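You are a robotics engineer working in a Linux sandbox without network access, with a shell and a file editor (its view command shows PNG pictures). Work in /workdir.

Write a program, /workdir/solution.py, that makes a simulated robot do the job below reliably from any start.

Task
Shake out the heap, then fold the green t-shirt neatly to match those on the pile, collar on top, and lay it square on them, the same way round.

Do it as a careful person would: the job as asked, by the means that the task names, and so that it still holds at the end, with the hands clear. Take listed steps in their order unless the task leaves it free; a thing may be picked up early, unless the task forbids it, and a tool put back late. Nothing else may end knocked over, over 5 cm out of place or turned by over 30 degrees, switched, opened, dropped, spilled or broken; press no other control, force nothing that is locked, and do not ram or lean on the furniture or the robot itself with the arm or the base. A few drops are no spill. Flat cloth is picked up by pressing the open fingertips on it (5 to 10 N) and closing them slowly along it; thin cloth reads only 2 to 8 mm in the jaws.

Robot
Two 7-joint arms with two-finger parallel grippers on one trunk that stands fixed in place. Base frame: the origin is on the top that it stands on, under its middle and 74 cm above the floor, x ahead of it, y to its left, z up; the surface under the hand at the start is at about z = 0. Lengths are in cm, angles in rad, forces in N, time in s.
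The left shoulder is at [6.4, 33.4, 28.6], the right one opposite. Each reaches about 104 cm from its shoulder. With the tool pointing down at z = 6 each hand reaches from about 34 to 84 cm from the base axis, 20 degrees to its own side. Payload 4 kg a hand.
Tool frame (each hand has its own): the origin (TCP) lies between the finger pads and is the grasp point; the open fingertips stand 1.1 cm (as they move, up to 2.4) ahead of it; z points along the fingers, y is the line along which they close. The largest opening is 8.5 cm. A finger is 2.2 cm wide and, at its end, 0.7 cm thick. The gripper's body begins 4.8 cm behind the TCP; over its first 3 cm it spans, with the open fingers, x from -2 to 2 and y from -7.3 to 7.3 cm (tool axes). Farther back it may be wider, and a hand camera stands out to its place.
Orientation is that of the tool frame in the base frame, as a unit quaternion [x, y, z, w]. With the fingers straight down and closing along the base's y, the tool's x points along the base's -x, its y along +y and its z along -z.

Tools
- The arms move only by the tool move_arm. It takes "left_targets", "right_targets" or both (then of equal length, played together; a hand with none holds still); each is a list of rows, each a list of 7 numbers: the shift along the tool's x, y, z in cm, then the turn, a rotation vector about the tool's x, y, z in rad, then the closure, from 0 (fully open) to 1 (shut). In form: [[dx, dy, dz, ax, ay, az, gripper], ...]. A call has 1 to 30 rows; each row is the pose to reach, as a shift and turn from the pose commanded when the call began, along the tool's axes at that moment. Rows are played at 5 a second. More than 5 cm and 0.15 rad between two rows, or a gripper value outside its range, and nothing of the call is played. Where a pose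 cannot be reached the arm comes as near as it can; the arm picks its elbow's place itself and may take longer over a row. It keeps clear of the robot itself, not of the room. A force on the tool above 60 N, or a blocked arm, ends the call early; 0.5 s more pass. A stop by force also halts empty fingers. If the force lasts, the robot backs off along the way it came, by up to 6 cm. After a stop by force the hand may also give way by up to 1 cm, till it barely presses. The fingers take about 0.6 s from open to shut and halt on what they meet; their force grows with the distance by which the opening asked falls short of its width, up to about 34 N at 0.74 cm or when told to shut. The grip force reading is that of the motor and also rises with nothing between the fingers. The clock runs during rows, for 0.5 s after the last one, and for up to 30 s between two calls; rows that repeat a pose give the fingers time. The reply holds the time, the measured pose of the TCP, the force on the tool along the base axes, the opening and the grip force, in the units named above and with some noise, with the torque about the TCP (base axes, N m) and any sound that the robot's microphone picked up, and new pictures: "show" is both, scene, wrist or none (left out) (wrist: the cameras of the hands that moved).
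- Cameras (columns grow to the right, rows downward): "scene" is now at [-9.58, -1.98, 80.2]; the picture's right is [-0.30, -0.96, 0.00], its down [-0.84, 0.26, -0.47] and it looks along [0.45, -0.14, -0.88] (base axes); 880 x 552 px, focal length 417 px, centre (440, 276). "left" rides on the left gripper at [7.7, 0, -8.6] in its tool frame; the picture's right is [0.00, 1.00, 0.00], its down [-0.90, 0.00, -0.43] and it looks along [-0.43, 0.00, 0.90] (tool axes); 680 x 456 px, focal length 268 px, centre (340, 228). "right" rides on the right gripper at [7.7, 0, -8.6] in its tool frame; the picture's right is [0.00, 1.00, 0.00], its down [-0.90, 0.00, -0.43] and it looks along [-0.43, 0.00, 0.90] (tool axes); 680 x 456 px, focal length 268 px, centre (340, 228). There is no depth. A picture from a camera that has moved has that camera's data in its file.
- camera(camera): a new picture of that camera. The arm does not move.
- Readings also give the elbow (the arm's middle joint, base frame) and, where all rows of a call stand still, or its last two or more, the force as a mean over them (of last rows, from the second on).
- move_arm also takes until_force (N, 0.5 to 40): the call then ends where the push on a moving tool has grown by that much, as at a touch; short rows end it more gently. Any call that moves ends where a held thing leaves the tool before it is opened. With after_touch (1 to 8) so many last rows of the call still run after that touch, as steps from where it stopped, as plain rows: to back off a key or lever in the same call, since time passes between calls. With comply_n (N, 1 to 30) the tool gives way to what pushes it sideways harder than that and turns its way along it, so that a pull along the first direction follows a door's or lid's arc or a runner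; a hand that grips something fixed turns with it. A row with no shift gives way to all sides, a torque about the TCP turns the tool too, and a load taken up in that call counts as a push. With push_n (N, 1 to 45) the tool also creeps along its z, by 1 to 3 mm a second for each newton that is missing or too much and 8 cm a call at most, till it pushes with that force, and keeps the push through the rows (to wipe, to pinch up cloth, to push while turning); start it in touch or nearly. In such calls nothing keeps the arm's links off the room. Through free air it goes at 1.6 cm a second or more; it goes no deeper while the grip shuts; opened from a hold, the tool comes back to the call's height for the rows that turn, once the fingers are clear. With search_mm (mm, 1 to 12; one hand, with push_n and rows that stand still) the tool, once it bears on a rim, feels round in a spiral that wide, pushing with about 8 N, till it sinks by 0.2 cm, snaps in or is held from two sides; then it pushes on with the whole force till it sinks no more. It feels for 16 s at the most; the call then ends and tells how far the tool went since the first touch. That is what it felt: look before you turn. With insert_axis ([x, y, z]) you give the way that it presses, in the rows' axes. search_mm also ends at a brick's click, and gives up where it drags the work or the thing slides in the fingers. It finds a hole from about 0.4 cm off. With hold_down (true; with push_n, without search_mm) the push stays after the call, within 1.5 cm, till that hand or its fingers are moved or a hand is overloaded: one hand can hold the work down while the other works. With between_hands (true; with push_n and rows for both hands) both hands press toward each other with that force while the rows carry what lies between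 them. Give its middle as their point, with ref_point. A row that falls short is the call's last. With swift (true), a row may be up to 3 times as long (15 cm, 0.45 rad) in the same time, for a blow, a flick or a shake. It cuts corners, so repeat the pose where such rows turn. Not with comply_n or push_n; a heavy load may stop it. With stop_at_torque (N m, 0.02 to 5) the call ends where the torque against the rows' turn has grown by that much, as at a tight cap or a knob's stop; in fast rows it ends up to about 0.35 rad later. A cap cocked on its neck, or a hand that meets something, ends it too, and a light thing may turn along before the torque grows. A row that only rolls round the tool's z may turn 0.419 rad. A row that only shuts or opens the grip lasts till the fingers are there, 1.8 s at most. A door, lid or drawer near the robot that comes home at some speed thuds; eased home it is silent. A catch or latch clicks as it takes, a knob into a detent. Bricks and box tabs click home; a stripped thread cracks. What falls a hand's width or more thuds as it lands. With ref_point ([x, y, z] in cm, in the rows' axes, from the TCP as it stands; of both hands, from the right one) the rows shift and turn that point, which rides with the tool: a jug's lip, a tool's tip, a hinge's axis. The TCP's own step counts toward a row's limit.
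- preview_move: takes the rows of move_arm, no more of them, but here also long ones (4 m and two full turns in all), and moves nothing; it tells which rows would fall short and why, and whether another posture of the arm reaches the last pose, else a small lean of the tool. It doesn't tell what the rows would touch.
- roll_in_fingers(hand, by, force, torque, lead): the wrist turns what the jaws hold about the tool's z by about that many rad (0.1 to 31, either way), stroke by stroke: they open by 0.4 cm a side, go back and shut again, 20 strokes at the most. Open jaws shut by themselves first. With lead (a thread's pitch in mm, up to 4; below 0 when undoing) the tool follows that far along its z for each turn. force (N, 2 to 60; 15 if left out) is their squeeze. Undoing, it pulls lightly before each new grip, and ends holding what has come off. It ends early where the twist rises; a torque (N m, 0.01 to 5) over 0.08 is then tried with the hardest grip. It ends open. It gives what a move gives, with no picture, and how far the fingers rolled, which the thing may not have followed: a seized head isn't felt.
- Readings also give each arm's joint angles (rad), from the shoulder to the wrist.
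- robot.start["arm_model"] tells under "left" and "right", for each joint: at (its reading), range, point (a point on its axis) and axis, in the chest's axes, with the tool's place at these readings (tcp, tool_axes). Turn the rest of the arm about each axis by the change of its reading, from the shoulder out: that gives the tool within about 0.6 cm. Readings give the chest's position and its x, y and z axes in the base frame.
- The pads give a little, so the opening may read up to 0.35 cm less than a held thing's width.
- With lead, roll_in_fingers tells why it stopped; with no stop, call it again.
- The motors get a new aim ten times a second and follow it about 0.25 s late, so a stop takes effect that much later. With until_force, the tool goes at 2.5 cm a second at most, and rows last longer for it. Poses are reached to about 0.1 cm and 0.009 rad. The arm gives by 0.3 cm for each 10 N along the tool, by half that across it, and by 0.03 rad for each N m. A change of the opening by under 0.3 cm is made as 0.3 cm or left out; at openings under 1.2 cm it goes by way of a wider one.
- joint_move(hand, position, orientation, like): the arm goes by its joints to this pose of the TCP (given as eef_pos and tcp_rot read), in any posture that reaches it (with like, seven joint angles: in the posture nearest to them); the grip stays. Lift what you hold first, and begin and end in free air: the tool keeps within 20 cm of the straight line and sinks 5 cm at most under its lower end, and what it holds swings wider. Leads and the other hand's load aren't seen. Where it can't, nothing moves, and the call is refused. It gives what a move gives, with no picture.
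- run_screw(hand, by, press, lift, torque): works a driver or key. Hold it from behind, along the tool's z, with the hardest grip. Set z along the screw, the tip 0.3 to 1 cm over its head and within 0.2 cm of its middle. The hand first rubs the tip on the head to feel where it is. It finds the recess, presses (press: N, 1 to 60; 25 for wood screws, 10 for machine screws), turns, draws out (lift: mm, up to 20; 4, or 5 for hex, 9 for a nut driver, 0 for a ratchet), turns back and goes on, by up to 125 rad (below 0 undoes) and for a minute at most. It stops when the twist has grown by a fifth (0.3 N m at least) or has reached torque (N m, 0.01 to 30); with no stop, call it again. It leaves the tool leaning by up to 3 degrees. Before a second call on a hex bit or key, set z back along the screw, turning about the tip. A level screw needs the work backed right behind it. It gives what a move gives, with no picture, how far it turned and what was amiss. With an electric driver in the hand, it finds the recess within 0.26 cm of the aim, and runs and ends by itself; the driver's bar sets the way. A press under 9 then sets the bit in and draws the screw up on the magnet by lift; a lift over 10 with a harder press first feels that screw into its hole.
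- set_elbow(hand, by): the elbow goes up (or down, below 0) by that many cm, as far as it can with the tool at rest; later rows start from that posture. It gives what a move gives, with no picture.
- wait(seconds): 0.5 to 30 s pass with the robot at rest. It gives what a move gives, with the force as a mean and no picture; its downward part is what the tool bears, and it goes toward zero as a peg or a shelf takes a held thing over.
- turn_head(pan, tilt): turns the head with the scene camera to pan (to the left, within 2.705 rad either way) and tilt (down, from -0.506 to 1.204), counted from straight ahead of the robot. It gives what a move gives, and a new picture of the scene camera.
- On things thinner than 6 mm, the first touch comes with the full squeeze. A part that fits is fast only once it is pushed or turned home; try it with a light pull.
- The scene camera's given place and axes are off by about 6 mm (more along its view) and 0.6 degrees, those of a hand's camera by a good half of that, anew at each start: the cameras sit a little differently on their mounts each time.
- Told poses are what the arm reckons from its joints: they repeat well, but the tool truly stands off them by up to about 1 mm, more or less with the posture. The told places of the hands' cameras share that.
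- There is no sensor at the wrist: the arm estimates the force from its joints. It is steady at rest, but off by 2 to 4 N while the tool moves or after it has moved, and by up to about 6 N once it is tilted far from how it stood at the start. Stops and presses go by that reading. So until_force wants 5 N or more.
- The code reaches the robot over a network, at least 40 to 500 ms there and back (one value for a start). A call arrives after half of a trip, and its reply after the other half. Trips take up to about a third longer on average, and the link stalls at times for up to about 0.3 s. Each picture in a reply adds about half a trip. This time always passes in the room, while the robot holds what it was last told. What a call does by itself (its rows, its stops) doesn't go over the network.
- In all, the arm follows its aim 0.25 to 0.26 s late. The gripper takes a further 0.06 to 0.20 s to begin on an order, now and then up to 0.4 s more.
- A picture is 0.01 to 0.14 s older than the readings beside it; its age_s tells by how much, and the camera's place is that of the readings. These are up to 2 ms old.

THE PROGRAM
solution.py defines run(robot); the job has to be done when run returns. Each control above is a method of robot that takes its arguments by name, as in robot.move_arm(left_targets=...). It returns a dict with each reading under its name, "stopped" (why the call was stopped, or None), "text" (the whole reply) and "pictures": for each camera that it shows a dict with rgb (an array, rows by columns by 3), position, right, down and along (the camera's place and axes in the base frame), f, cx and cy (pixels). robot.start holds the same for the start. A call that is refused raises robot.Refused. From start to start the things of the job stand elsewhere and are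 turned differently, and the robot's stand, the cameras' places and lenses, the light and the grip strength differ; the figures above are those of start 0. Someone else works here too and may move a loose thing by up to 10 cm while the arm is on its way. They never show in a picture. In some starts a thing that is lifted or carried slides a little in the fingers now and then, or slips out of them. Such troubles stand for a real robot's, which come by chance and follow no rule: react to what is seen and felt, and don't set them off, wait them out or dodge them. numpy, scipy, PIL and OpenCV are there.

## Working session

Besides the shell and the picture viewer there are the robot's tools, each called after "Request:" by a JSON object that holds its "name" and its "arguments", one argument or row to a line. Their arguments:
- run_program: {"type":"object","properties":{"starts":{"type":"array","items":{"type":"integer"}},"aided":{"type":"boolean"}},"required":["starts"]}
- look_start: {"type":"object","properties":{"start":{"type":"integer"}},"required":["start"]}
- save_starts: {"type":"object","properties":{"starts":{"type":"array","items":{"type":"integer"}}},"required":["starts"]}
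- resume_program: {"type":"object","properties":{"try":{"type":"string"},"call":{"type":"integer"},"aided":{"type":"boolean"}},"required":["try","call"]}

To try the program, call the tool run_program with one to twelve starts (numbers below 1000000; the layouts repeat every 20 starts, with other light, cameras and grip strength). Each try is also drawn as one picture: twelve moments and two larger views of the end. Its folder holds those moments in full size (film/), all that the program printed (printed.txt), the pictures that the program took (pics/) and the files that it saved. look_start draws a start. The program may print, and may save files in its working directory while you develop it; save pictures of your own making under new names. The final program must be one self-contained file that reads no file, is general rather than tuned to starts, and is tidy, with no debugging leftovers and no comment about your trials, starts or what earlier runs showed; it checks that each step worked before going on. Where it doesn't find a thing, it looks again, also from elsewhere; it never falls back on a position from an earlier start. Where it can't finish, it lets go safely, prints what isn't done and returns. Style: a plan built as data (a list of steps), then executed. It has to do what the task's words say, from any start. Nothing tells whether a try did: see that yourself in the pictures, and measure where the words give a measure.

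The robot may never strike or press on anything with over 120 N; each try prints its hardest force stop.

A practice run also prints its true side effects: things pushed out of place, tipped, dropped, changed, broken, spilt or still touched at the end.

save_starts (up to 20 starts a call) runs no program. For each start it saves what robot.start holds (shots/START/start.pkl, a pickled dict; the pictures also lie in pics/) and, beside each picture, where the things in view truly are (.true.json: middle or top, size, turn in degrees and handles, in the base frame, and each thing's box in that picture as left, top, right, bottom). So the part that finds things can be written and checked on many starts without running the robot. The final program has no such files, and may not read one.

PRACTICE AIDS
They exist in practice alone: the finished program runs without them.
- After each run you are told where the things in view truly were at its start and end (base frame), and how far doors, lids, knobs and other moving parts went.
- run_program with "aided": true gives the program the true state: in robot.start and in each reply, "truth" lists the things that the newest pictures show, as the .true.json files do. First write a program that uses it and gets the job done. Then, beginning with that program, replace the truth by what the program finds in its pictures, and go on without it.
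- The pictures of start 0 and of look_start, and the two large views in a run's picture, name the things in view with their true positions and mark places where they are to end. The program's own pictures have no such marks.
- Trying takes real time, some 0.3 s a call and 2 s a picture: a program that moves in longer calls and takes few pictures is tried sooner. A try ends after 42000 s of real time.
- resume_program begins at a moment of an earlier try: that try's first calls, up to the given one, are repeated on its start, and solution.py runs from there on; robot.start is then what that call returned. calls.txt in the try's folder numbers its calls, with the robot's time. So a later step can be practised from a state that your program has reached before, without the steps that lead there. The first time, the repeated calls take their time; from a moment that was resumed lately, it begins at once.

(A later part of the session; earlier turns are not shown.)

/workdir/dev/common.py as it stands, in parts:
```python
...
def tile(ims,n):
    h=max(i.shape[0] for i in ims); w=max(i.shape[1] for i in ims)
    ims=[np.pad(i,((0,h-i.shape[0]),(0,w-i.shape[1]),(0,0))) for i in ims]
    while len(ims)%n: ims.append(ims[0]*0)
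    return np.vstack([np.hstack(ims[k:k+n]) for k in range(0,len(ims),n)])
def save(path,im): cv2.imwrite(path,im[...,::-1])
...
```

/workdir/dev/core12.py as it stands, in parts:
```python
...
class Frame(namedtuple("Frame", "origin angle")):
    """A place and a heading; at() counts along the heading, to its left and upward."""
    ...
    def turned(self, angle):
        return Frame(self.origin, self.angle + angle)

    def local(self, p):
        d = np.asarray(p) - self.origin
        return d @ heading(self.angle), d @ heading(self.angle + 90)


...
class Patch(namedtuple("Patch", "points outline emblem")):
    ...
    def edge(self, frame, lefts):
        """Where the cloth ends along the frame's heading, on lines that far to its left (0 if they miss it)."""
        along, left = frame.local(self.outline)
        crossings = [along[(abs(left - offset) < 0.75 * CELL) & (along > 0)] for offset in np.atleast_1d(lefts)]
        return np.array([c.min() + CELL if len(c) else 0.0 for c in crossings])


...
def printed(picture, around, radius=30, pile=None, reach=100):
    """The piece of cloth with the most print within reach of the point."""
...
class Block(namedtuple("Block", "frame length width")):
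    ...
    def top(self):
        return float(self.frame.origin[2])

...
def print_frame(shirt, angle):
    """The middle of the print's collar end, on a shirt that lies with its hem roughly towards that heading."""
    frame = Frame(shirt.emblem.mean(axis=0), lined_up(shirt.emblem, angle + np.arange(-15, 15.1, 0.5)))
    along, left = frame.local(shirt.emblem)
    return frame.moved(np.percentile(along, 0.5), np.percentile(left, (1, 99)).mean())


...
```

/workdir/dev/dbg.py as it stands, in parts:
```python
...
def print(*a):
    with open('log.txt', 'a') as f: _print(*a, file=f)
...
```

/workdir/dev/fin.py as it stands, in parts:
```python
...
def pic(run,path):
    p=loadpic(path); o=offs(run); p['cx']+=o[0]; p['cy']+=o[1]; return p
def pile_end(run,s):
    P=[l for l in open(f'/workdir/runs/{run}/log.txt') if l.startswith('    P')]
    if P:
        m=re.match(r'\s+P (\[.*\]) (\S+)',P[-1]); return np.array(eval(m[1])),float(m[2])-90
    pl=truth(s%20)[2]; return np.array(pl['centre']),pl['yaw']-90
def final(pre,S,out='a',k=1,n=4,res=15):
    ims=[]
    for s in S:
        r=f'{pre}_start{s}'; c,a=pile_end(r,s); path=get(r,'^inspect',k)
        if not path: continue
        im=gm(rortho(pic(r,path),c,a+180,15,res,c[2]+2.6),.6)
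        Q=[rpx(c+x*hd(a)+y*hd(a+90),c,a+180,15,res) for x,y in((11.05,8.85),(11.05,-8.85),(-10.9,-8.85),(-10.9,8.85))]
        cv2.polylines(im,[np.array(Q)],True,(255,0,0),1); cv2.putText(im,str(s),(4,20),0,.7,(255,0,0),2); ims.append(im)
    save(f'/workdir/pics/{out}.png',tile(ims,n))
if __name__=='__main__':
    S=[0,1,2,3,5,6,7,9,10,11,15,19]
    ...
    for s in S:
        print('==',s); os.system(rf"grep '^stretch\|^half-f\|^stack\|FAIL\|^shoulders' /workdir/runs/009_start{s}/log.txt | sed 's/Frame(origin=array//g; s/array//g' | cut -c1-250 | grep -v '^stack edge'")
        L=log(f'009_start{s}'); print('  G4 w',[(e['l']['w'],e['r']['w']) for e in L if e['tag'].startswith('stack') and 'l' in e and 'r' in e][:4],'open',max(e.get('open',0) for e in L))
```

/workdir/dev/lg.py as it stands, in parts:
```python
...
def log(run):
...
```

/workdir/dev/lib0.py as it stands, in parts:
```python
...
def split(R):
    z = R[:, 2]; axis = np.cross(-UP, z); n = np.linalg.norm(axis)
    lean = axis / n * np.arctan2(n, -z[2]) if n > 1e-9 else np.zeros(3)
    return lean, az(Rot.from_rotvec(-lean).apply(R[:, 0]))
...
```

View /workdir/pics/a.png

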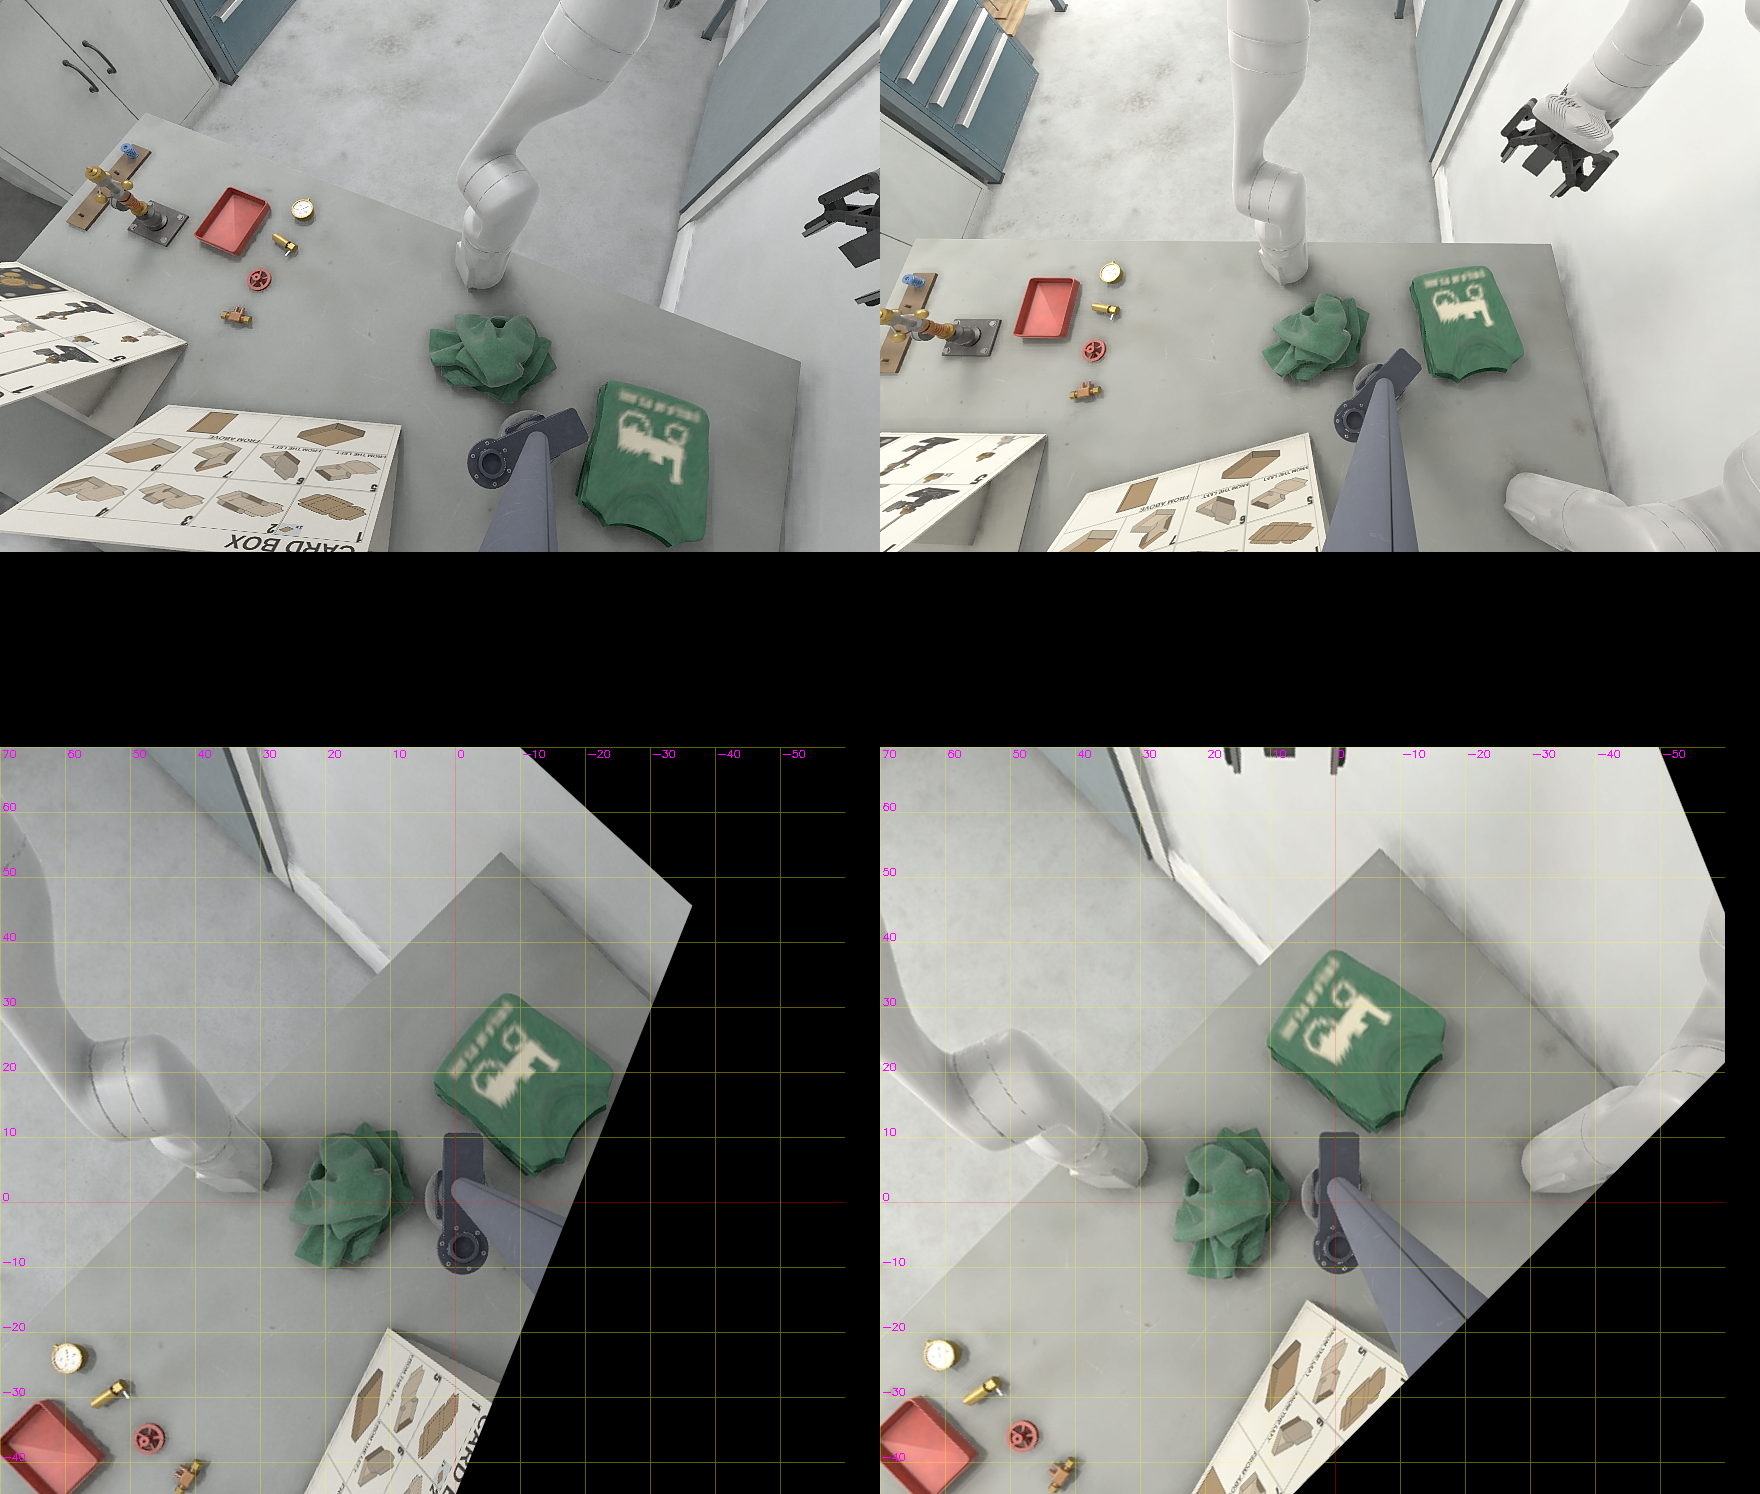

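```bash
cd /workdir/dev; cat > m9.py <<'E'
from fin import *
S=[0,2,3,5,6,19]
save('/workdir/pics/a.png',tile([top(get(f'009_start{s}','^spread/see_shirt'),(20,0),0,34,8,label=str(s)) for s in S]+[top(get(f'009_start{s}','^halve/see_shirt'),(20,0),0,34,8,label=str(s)) for s in S[:3]],3))
E
python3 m9.py; cat kin.py; ls /workdir/runs | grep -E "start(4|8|24|28)$"
```

```text
import numpy as np
from scipy.spatial.transform import Rotation as Rot
def rodr(a,t):
    K=np.array([[0,-a[2],a[1]],[a[2],0,-a[0]],[-a[1],a[0],0]]); return np.eye(3)+np.sin(t)*K+(1-np.cos(t))*K@K
class Arm:
    def __init__(s,start,h):
        m=start['arm_model'][h]; c=np.array(start['chest position'])
        s.at=np.array(m['at']); s.rng=np.array(m['range']); s.pt=np.array(m['point'])+c; s.ax=np.array(m['axis']); s.ax/=np.linalg.norm(s.ax,axis=1)[:,None]
        s.tcp=np.array(m['tcp'])+c; s.R0=Rot.from_matrix(np.array(m['tool_axes']).T).as_matrix()
    def fk(s,q):
        R=np.eye(3); t=np.zeros(3); P=[];A=[]
        for i in range(7):
            P.append(R@s.pt[i]+t); A.append(R@s.ax[i])
            Ri=rodr(s.ax[i],q[i]-s.at[i]); t=t+R@(s.pt[i]-Ri@s.pt[i]); R=R@Ri
        return R@s.tcp+t,R@s.R0,np.array(P),np.array(A)
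    def step(s,q,p,R,it=12):
        q=np.array(q,float)
        for _ in range(it):
            p0,R0,P,A=s.fk(q)
            e=np.r_[(p-p0)/100,Rot.from_matrix(R@R0.T).as_rotvec()*.3]
            if np.abs(e).max()<1e-4: break
            J=np.vstack([np.cross(A,(p0-P)/100).T,A.T*.3])
            dq=J.T@np.linalg.solve(J@J.T+1e-4*np.eye(6),e)
            q=np.clip(q+dq*min(1,.3/np.abs(dq).max()),s.rng[:,0],s.rng[:,1])
        return q,np.linalg.norm(e)*100
    def track(s,q,p,R):
        p0,R0,_,_=s.fk(q); w=Rot.from_matrix(R0.T@R).as_rotvec(); p=np.array(p,float)
        n=int(max(np.linalg.norm(p-p0)/3,np.linalg.norm(w)/.1))+1; worst=0; ev=1e9
        for t in np.arange(1,n+1)/n:
            q,e=s.step(q,p0+(p-p0)*t,R0@Rot.from_rotvec(w*t).as_matrix()); worst=max(worst,e)
            P=s.fk(q)[2]; ev=min(ev,(P[3,0]+P[3,1])/2**.5)
        return q,worst,ev
006_start24
006_start28
```

View /workdir/pics/a.png

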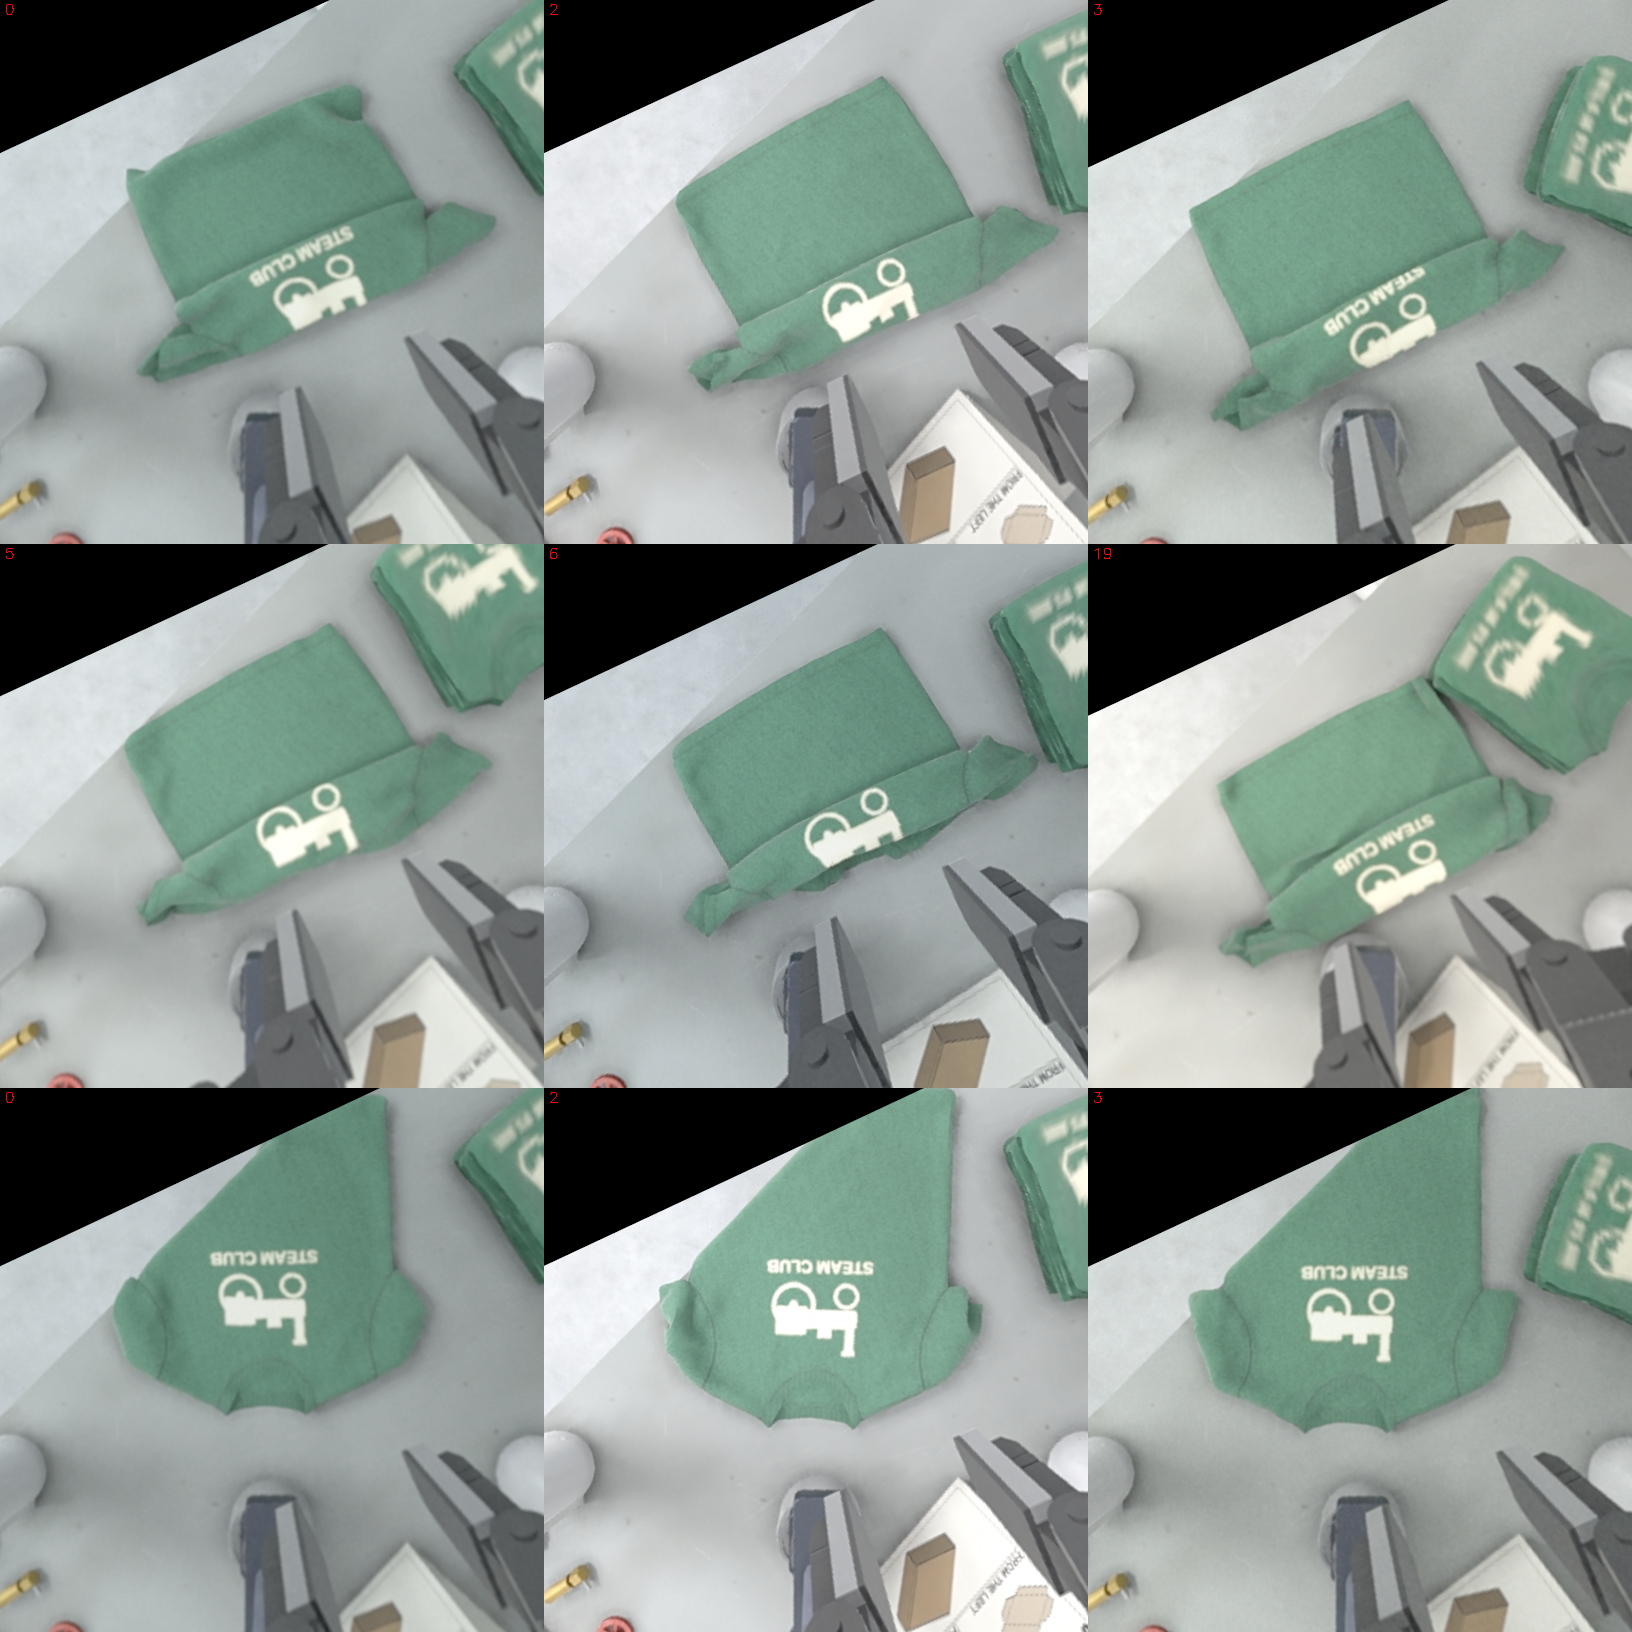

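```bash
cd /workdir/dev; cat > e9.py <<'E'
from fin import *
import core12 as C
def edges(r,s,k=0):
    c,a=pile_end(r,s); p=pic(r,get(r,'^inspect',k)); sp=np.array([c[0],c[1],8.0])
    P=C.printed(p,sp,reach=13); f=C.Frame(sp,a)
    Q=C.printed(p,sp+[0,0,1.6],reach=13); pf=C.print_frame(Q,a)
    L=np.array([-8,-4,0,4,8.]); W=np.array([-7,0,7.])
    return dict(print=np.r_[f.local(pf.origin),pf.angle-a],fold=P.edge(f,W),collar=P.edge(f.turned(180),[5,0,-5]),left=P.edge(f.turned(90),-L),right=P.edge(f.turned(-90),L))
if __name__=='__main__':
  np.set_printoptions(precision=1,suppress=True,linewidth=200,floatmode='fixed')
  S=[0,1,2,3,5,6,7,9,10,11,15,19]; A=[]
  for s in S:
    r=f'009_start{s}'; e=edges(r,s); A.append(e); print(f'{s:2}',*[f'{k} {v}' for k,v in e.items()])
  print('mean',*[f'{k} {np.mean([e[k] for e in A],0)}' for k in A[0]]); print('sd  ',*[f'{k} {np.std([e[k] for e in A],0)}' for k in A[0]])
  for s in S:
    r=f'009_start{s}'; c,a=pile_end(r,s); ls=open(f'/workdir/runs/{r}/log.txt').read().split('\n')
    l=[l for l in ls if l.startswith('pile')][-1]; n=[float(x) for x in re.findall(r'-?\d+\.?\d*',l)]
    d=np.array(n[:3])-c
    print(s,'pile err along %.1f left %.1f top %.2f ang %.1f size'%(d@hd(a),d@hd(a+90),n[2],n[3]-a),np.round(n[4:6],1), re.sub(r'Frame\(origin=array|array','',[l for l in ls if l.startswith('half-f')][0])[12:230])
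E
python3 e9.py
```

```text
 0 print [-2.7 -0.2  2.0] fold [10.9 11.7 11.7] collar [ 9.8  9.3 10.0] left [9.7 9.6 9.6 9.6 9.6] right [ 8.3  9.1  9.2  9.0 10.2]
 1 print [-2.3  0.4  0.5] fold [ 9.9 11.1 11.2] collar [10.5 10.6 10.4] left [10.6 10.8 10.8 10.6 10.5] right [9.5 9.4 9.2 8.3 8.1]
 2 print [-2.0 -0.6  1.5] fold [11.4 12.3 11.0] collar [10.2  9.3  9.6] left [8.2 8.5 8.8 8.7 8.6] right [8.6 9.0 9.3 8.9 8.4]
 3 print [-2.7  0.5 -1.5] fold [11.3 11.9 11.5] collar [10.5  9.8 11.2] left [10.0  9.8  9.8  9.7  9.5] right [8.3 8.5 8.7 8.9 9.0]
 5 print [-2.8  0.4 -4.0] fold [ 9.9 10.7 10.2] collar [10.3 10.9 10.3] left [9.3 8.5 8.9 9.1 9.0] right [9.1 9.5 9.1 8.4 8.2]
 6 print [-3.0  0.0 -3.5] fold [10.3 10.8 10.7] collar [11.7 10.8 11.2] left [9.8 9.0 9.1 9.1 9.2] right [9.1 9.2 9.4 9.6 9.9]
 7 print [-2.0  0.7 -1.0] fold [10.5 11.3 10.9] collar [10.2 10.2 10.3] left [ 9.9 10.3 10.7 10.3 10.1] right [8.4 9.1 9.0 9.2 9.0]
 9 print [-2.3  0.2  0.0] fold [10.5 11.2 11.5] collar [10.8 10.3  9.8] left [ 9.9 10.3 10.3 10.0  9.9] right [8.3 9.6 9.7 9.7 9.9]
10 print [-2.0 -0.7  2.5] fold [11.4 11.9 11.5] collar [10.1  9.3  9.7] left [9.3 9.6 9.6 9.6 9.7] right [9.0 9.4 9.3 8.9 8.0]
11 print [-2.6 -1.0  2.0] fold [11.2 10.7 10.4] collar [10.2 10.1 10.0] left [8.7 8.5 8.8 8.8 8.6] right [ 8.6  9.2  9.7 10.1 10.8]
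15 print [-2.5  0.2  0.5] fold [11.0 11.5 10.9] collar [10.0 10.2 10.4] left [9.1 9.0 9.3 9.3 9.5] right [8.7 9.5 9.5 9.1 8.5]
19 print [-2.4  0.4  0.5] fold [10.7 11.2 11.0] collar [10.2  9.2 10.2] left [8.9 9.6 9.8 9.9 9.7] right [8.4 8.3 8.1 7.7 8.6]
mean print [-2.4  0.0 -0.0] fold [10.7 11.4 11.0] collar [10.4 10.0 10.2] left [9.5 9.5 9.6 9.6 9.5] right [8.7 9.1 9.2 9.0 9.0]
sd   print [0.3 0.5 2.0] fold [0.5 0.5 0.4] collar [0.5 0.6 0.5] left [0.6 0.7 0.7 0.6 0.5] right [0.4 0.4 0.4 0.6 0.9]
0 pile err along 0.1 left -0.1 top 5.86 ang 0.0 size [21.7 17.6] ([18.38,  1.25,  0.4 ]), angle=24.5) ([31.59,  7.27,  0.4 ]), angle=22.35588510847182) bow 0.44 length 23.02 back [5.9 7.  6.1 6.2 5.4] sides (([29.3 ,  6.26,  0.4 ]), angle=22.35588510847182), 32.012851731996356)
1 pile err along 0.1 left -0.0 top 6.36 ang 1.0 size [21.7 17.8] ([19.01,  1.8 ,  0.4 ]), angle=26.0) ([30.73,  7.52,  0.4 ]), angle=23.868009639191314) bow 0.24 length 21.54 back [8.  8.7 8.4 8.  7.2] sides (([28.47,  6.44,  0.4 ]), angle=23.868009639191314), 34.10780605780158)
2 pile err along 0.2 left -0.3 top 4.94 ang 0.0 size [22.2 18.1] ([19.25,  0.82,  0.4 ]), angle=25.0) ([31.89,  6.71,  0.4 ]), angle=22.535541962337472) bow 0.23 length 22.44 back [6.9 7.2 6.8 6.1 4.7] sides (([29.4 ,  6.19,  0.4 ]), angle=22.535541962337472), 32.69071044052192)
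3 pile err along 0.1 left 0.0 top 5.95 ang -0.5 size [21.8 17.6] ([18.58,  1.05,  0.4 ]), angle=25.0) ([31.46,  7.06,  0.4 ]), angle=22.93868362549722) bow 0.41 length 22.71 back [6.3 8.2 6.9 7.5 5.9] sides (([28.91,  6.67,  0.4 ]), angle=22.93868362549722), 32.917094618609276)
5 pile err along 0.1 left -0.3 top 5.31 ang 0.0 size [22.1 18.0] ([18.93,  1.14,  0.4 ]), angle=24.0) ([30.99,  6.51,  0.4 ]), angle=23.22765063750894) bow 0.3 length 21.7 back [7.1 7.5 7.3 7.5 5.9] sides (([28.84,  5.17,  0.4 ]), angle=23.22765063750894), 34.93402694670453)
6 pile err along 0.0 left -0.4 top 5.26 ang 0.5 size [22.1 18.0] ([18.7 ,  1.82,  0.4 ]), angle=26.0) ([31.09,  7.87,  0.4 ]), angle=24.753632716324592) bow 0.28 length 22.28 back [6.8 7.6 7.7 7.9 7.3] sides (([28.83,  6.79,  0.4 ]), angle=24.753632716324592), 33.15643099945413)
7 pile err along 0.0 left 0.0 top 6.24 ang 0.5 size [21.7 17.6] ([18.54,  1.21,  0.4 ]), angle=23.5) ([30.87,  6.57,  0.4 ]), angle=23.20371369089656) bow 0.24 length 21.94 back [7.3 8.2 8.2 8.  6. ] sides (([28.4 ,  5.99,  0.4 ]), angle=23.20371369089656), 33.226692618447444)
9 pile err along 0.1 left 0.0 top 6.58 ang 0.5 size [21.5 17.5] ([19.06,  1.43,  0.4 ]), angle=26.5) ([30.92,  7.34,  0.4 ]), angle=25.707429701534636) bow 0.22 length 21.75 back [7.1 7.2 7.4 7.  6.3] sides (([28.7 ,  6.18,  0.4 ]), angle=25.707429701534636), 32.68922076971906)
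10 pile err along 0.2 left -0.2 top 5.91 ang -0.5 size [21.6 17.7] ([18.45,  1.54,  0.4 ]), angle=26.0) ([30.95,  7.64,  0.4 ]), angle=23.032360448988417) bow 0.26 length 22.41 back [6.7 7.8 7.1 7.3 6.1] sides (([28.71,  6.52,  0.4 ]), angle=23.032360448988417), 33.43534041512714)
11 pile err along 0.1 left -0.3 top 5.03 ang 0.5 size [21.9 17.9] ([19.  ,  1.34,  0.4 ]), angle=26.5) ([31.14,  7.39,  0.4 ]), angle=23.200877301353916) bow 0.21 length 22.06 back [6.8 7.5 7.5 7.2 6.7] sides (([29.21,  5.54,  0.4 ]), angle=23.200877301353916), 35.432556259071646)
15 pile err along 0.1 left -0.1 top 5.58 ang 1.5 size [21.7 17.6] ([19.11,  0.75,  0.4 ]), angle=25.0) ([31.91,  6.71,  0.4 ]), angle=21.973878770976658) bow 0.34 length 22.62 back [6.5 7.1 7.4 7.3 6.8] sides (([29.56,  5.85,  0.4 ]), angle=21.973878770976658), 31.044846315132872)
19 pile err along 0.2 left 0.2 top 4.95 ang 2.0 size [21.7 18.0] ([16.62,  3.47,  0.4 ]), angle=23.5) ([29.35,  9.01,  0.4 ]), angle=22.34594724426078) bow 0.56 length 22.38 back [6.9 7.6 7.  6.9 5.4] sides (([26.77,  8.7 ,  0.4 ]), angle=22.34594724426078), 31.66544710756503)
```

```bash
cd /workdir/dev; cat > w9.py <<'E'
from fin import *
np.set_printoptions(precision=1,suppress=True,linewidth=200)
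for s in [0,1,2,3,5,6,7,9,10,11,15,19]:
    L=log(f'009_start{s}')
    g=lambda t:[e for e in L if e['tag']==t and e['name']=='move_arm']
    R=g('stack/release')[0]
    print(s,'pinch w',[(g(t+'/pinch')[-1]['l']['w'],g(t+'/pinch')[-1]['r']['w']) for t in('shake_out','spread','halve','stack')],'rel z',R['l']['p'][2],'F',R['l']['F'],R['r']['F'],R['l']['w'],R['r']['w'])
E
python3 w9.py; grep -h "^hem\|^stretch\|^shoulders" /workdir/runs/009_start{0,3,19}/log.txt | sed 's/Frame(origin=array//g; s/array//g' | cut -c1-220; grep "^#" /workdir/runs/009_start3/log.txt | awk '{print $1,$2,$3,$4,$5,$6}' | sed -n 1,56p | column -c 200; grep -h "    !" /workdir/runs/009_*/log.txt | cut -c1-90 | sed 's/[0-9.]\+/N/g' | sort | uniq -c | sort -rn | head -20
```

```text
0 pinch w [(0.29, 0.32), (0.32, 0.32), (0.32, 0.29), (0.77, 0.67)] rel z 10.58 F [-0.1 -0.7  0.6] [-0.3  0.   1.3] 0.67 0.67
1 pinch w [(0.23, 0.32), (0.41, 0.35), (0.32, 0.35), (0.52, 0.64)] rel z 11.03 F [ 0.2  0.3 -0.4] [ 4.2 -1.  -0.5] 0.49 0.61
2 pinch w [(0.31, 0.31), (0.36, 0.36), (0.41, 0.41), (0.67, 0.6)] rel z 9.74 F [-0.3  0.5  3.8] [ 1.2 -0.7  2.8] 0.6 0.6
3 pinch w [(0.41, 0.31), (0.37, 0.27), (0.37, 0.37), (0.61, 0.75)] rel z 10.61 F [ 0.  -0.3  0.1] [-0.1  1.3  1.1] 0.48 0.68
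5 pinch w [(0.44, 0.27), (0.32, 0.36), (0.36, 0.36), (0.76, 0.8)] rel z 10.04 F [ 2.9 -0.6 -0.9] [ 1.7 -2.7  4.7] 0.76 0.76
6 pinch w [(0.44, 0.27), (0.36, 0.32), (0.32, 0.36), (0.71, 0.68)] rel z 9.92 F [ 1.6 -2.5  2.2] [ 0.5 -1.2  2.9] 0.68 0.68
7 pinch w [(0.24, 0.24), (0.24, 0.32), (0.36, 0.28), (0.64, 0.76)] rel z 11.12 F [-0.4  0.3  0.2] [ 0.5 -0.8  0.7] 0.48 0.72
9 pinch w [(0.29, 0.32), (0.4, 0.43), (0.36, 0.25), (0.76, 0.61)] rel z 11.34 F [-0.2 -0.6 -0.9] [ 0.5 -1.7  2.3] 0.72 0.58
10 pinch w [(0.23, 0.29), (0.33, 0.33), (0.33, 0.36), (0.6, 0.6)] rel z 10.65 F [ 0.4 -1.1  0. ] [ 2.9  0.9 -2.3] 0.56 0.52
11 pinch w [(0.44, 0.28), (0.36, 0.28), (0.36, 0.24), (0.64, 0.52)] rel z 9.85 F [-0.3 -1.6  3.6] [ 3.  -0.9  3.8] 0.6 0.48
15 pinch w [(0.33, 0.3), (0.37, 0.37), (0.37, 0.22), (0.44, 0.63)] rel z 10.13 F [-0.8  0.5  0.3] [ 1.4 -1.   5.3] 0.44 0.63
19 pinch w [(0.33, 0.33), (0.36, 0.36), (0.33, 0.33), (0.63, 0.73)] rel z 9.78 F [1.  0.  2.5] [ 1.3 -2.   4.6] 0.63 0.73
stretch 20.5 -> 23.55 of 24 True
hem ([38.31,  4.46,  0.4 ]), angle=22.654207921704426) 0.14736773069896503 ([30.96,  1.32,  0.4 ]), angle=22.654207921704426) 31.67702811644903
stretch 12.84 -> 13.97 of 14.04 False
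shoulders ([22.2,  1.1,  0.4]), angle=0.0) [([-8.6,  4.7]), ([-8.4, -5.7]), ([-4.8, 12.5]), ([ -4.6, -13.1])]
stretch 12.6 -> 14.17 of 16.3 True
stretch 20.5 -> 24.04 of 24 False
hem ([35.42,  7.6 ,  0.4 ]), angle=26.228659492736963) 0.21767866494994584 ([28.1 ,  4.36,  0.4 ]), angle=26.228659492736963) 32.42466771252004
stretch 13.21 -> 14.36 of 14.41 False
shoulders ([20.27,  1.07,  0.4 ]), angle=-1.0) [([-9.,  6.]), ([-8.8, -4.6]), ([-5.1, 13.6]), ([ -5. , -12.2])]
stretch 12.7 -> 14.26 of 16.4 True
stretch 20.5 -> 23.25 of 24 True
hem ([31.58,  4.86,  0.4 ]), angle=27.762846525013728) 0.4172923027225732 ([24.3 ,  1.51,  0.4 ]), angle=27.762846525013728) 31.353506438563983
stretch 12.68 -> 13.81 of 13.88 False
shoulders ([18.81,  3.07,  0.4 ]), angle=-2.0) [([-9.1,  5.5]), ([-9. , -4.5]), ([-5.4, 13.1]), ([ -5.3, -12. ])]
stretch 12.31 -> 14.37 of 16.01 True
    168     ! taken
     11     ! stopped in row N (right hand): the force on the tool changed by as much as was asked
      6     ! stopped in row N (left hand): the force on the tool changed by as much as was asked;bash: column: command not found
```

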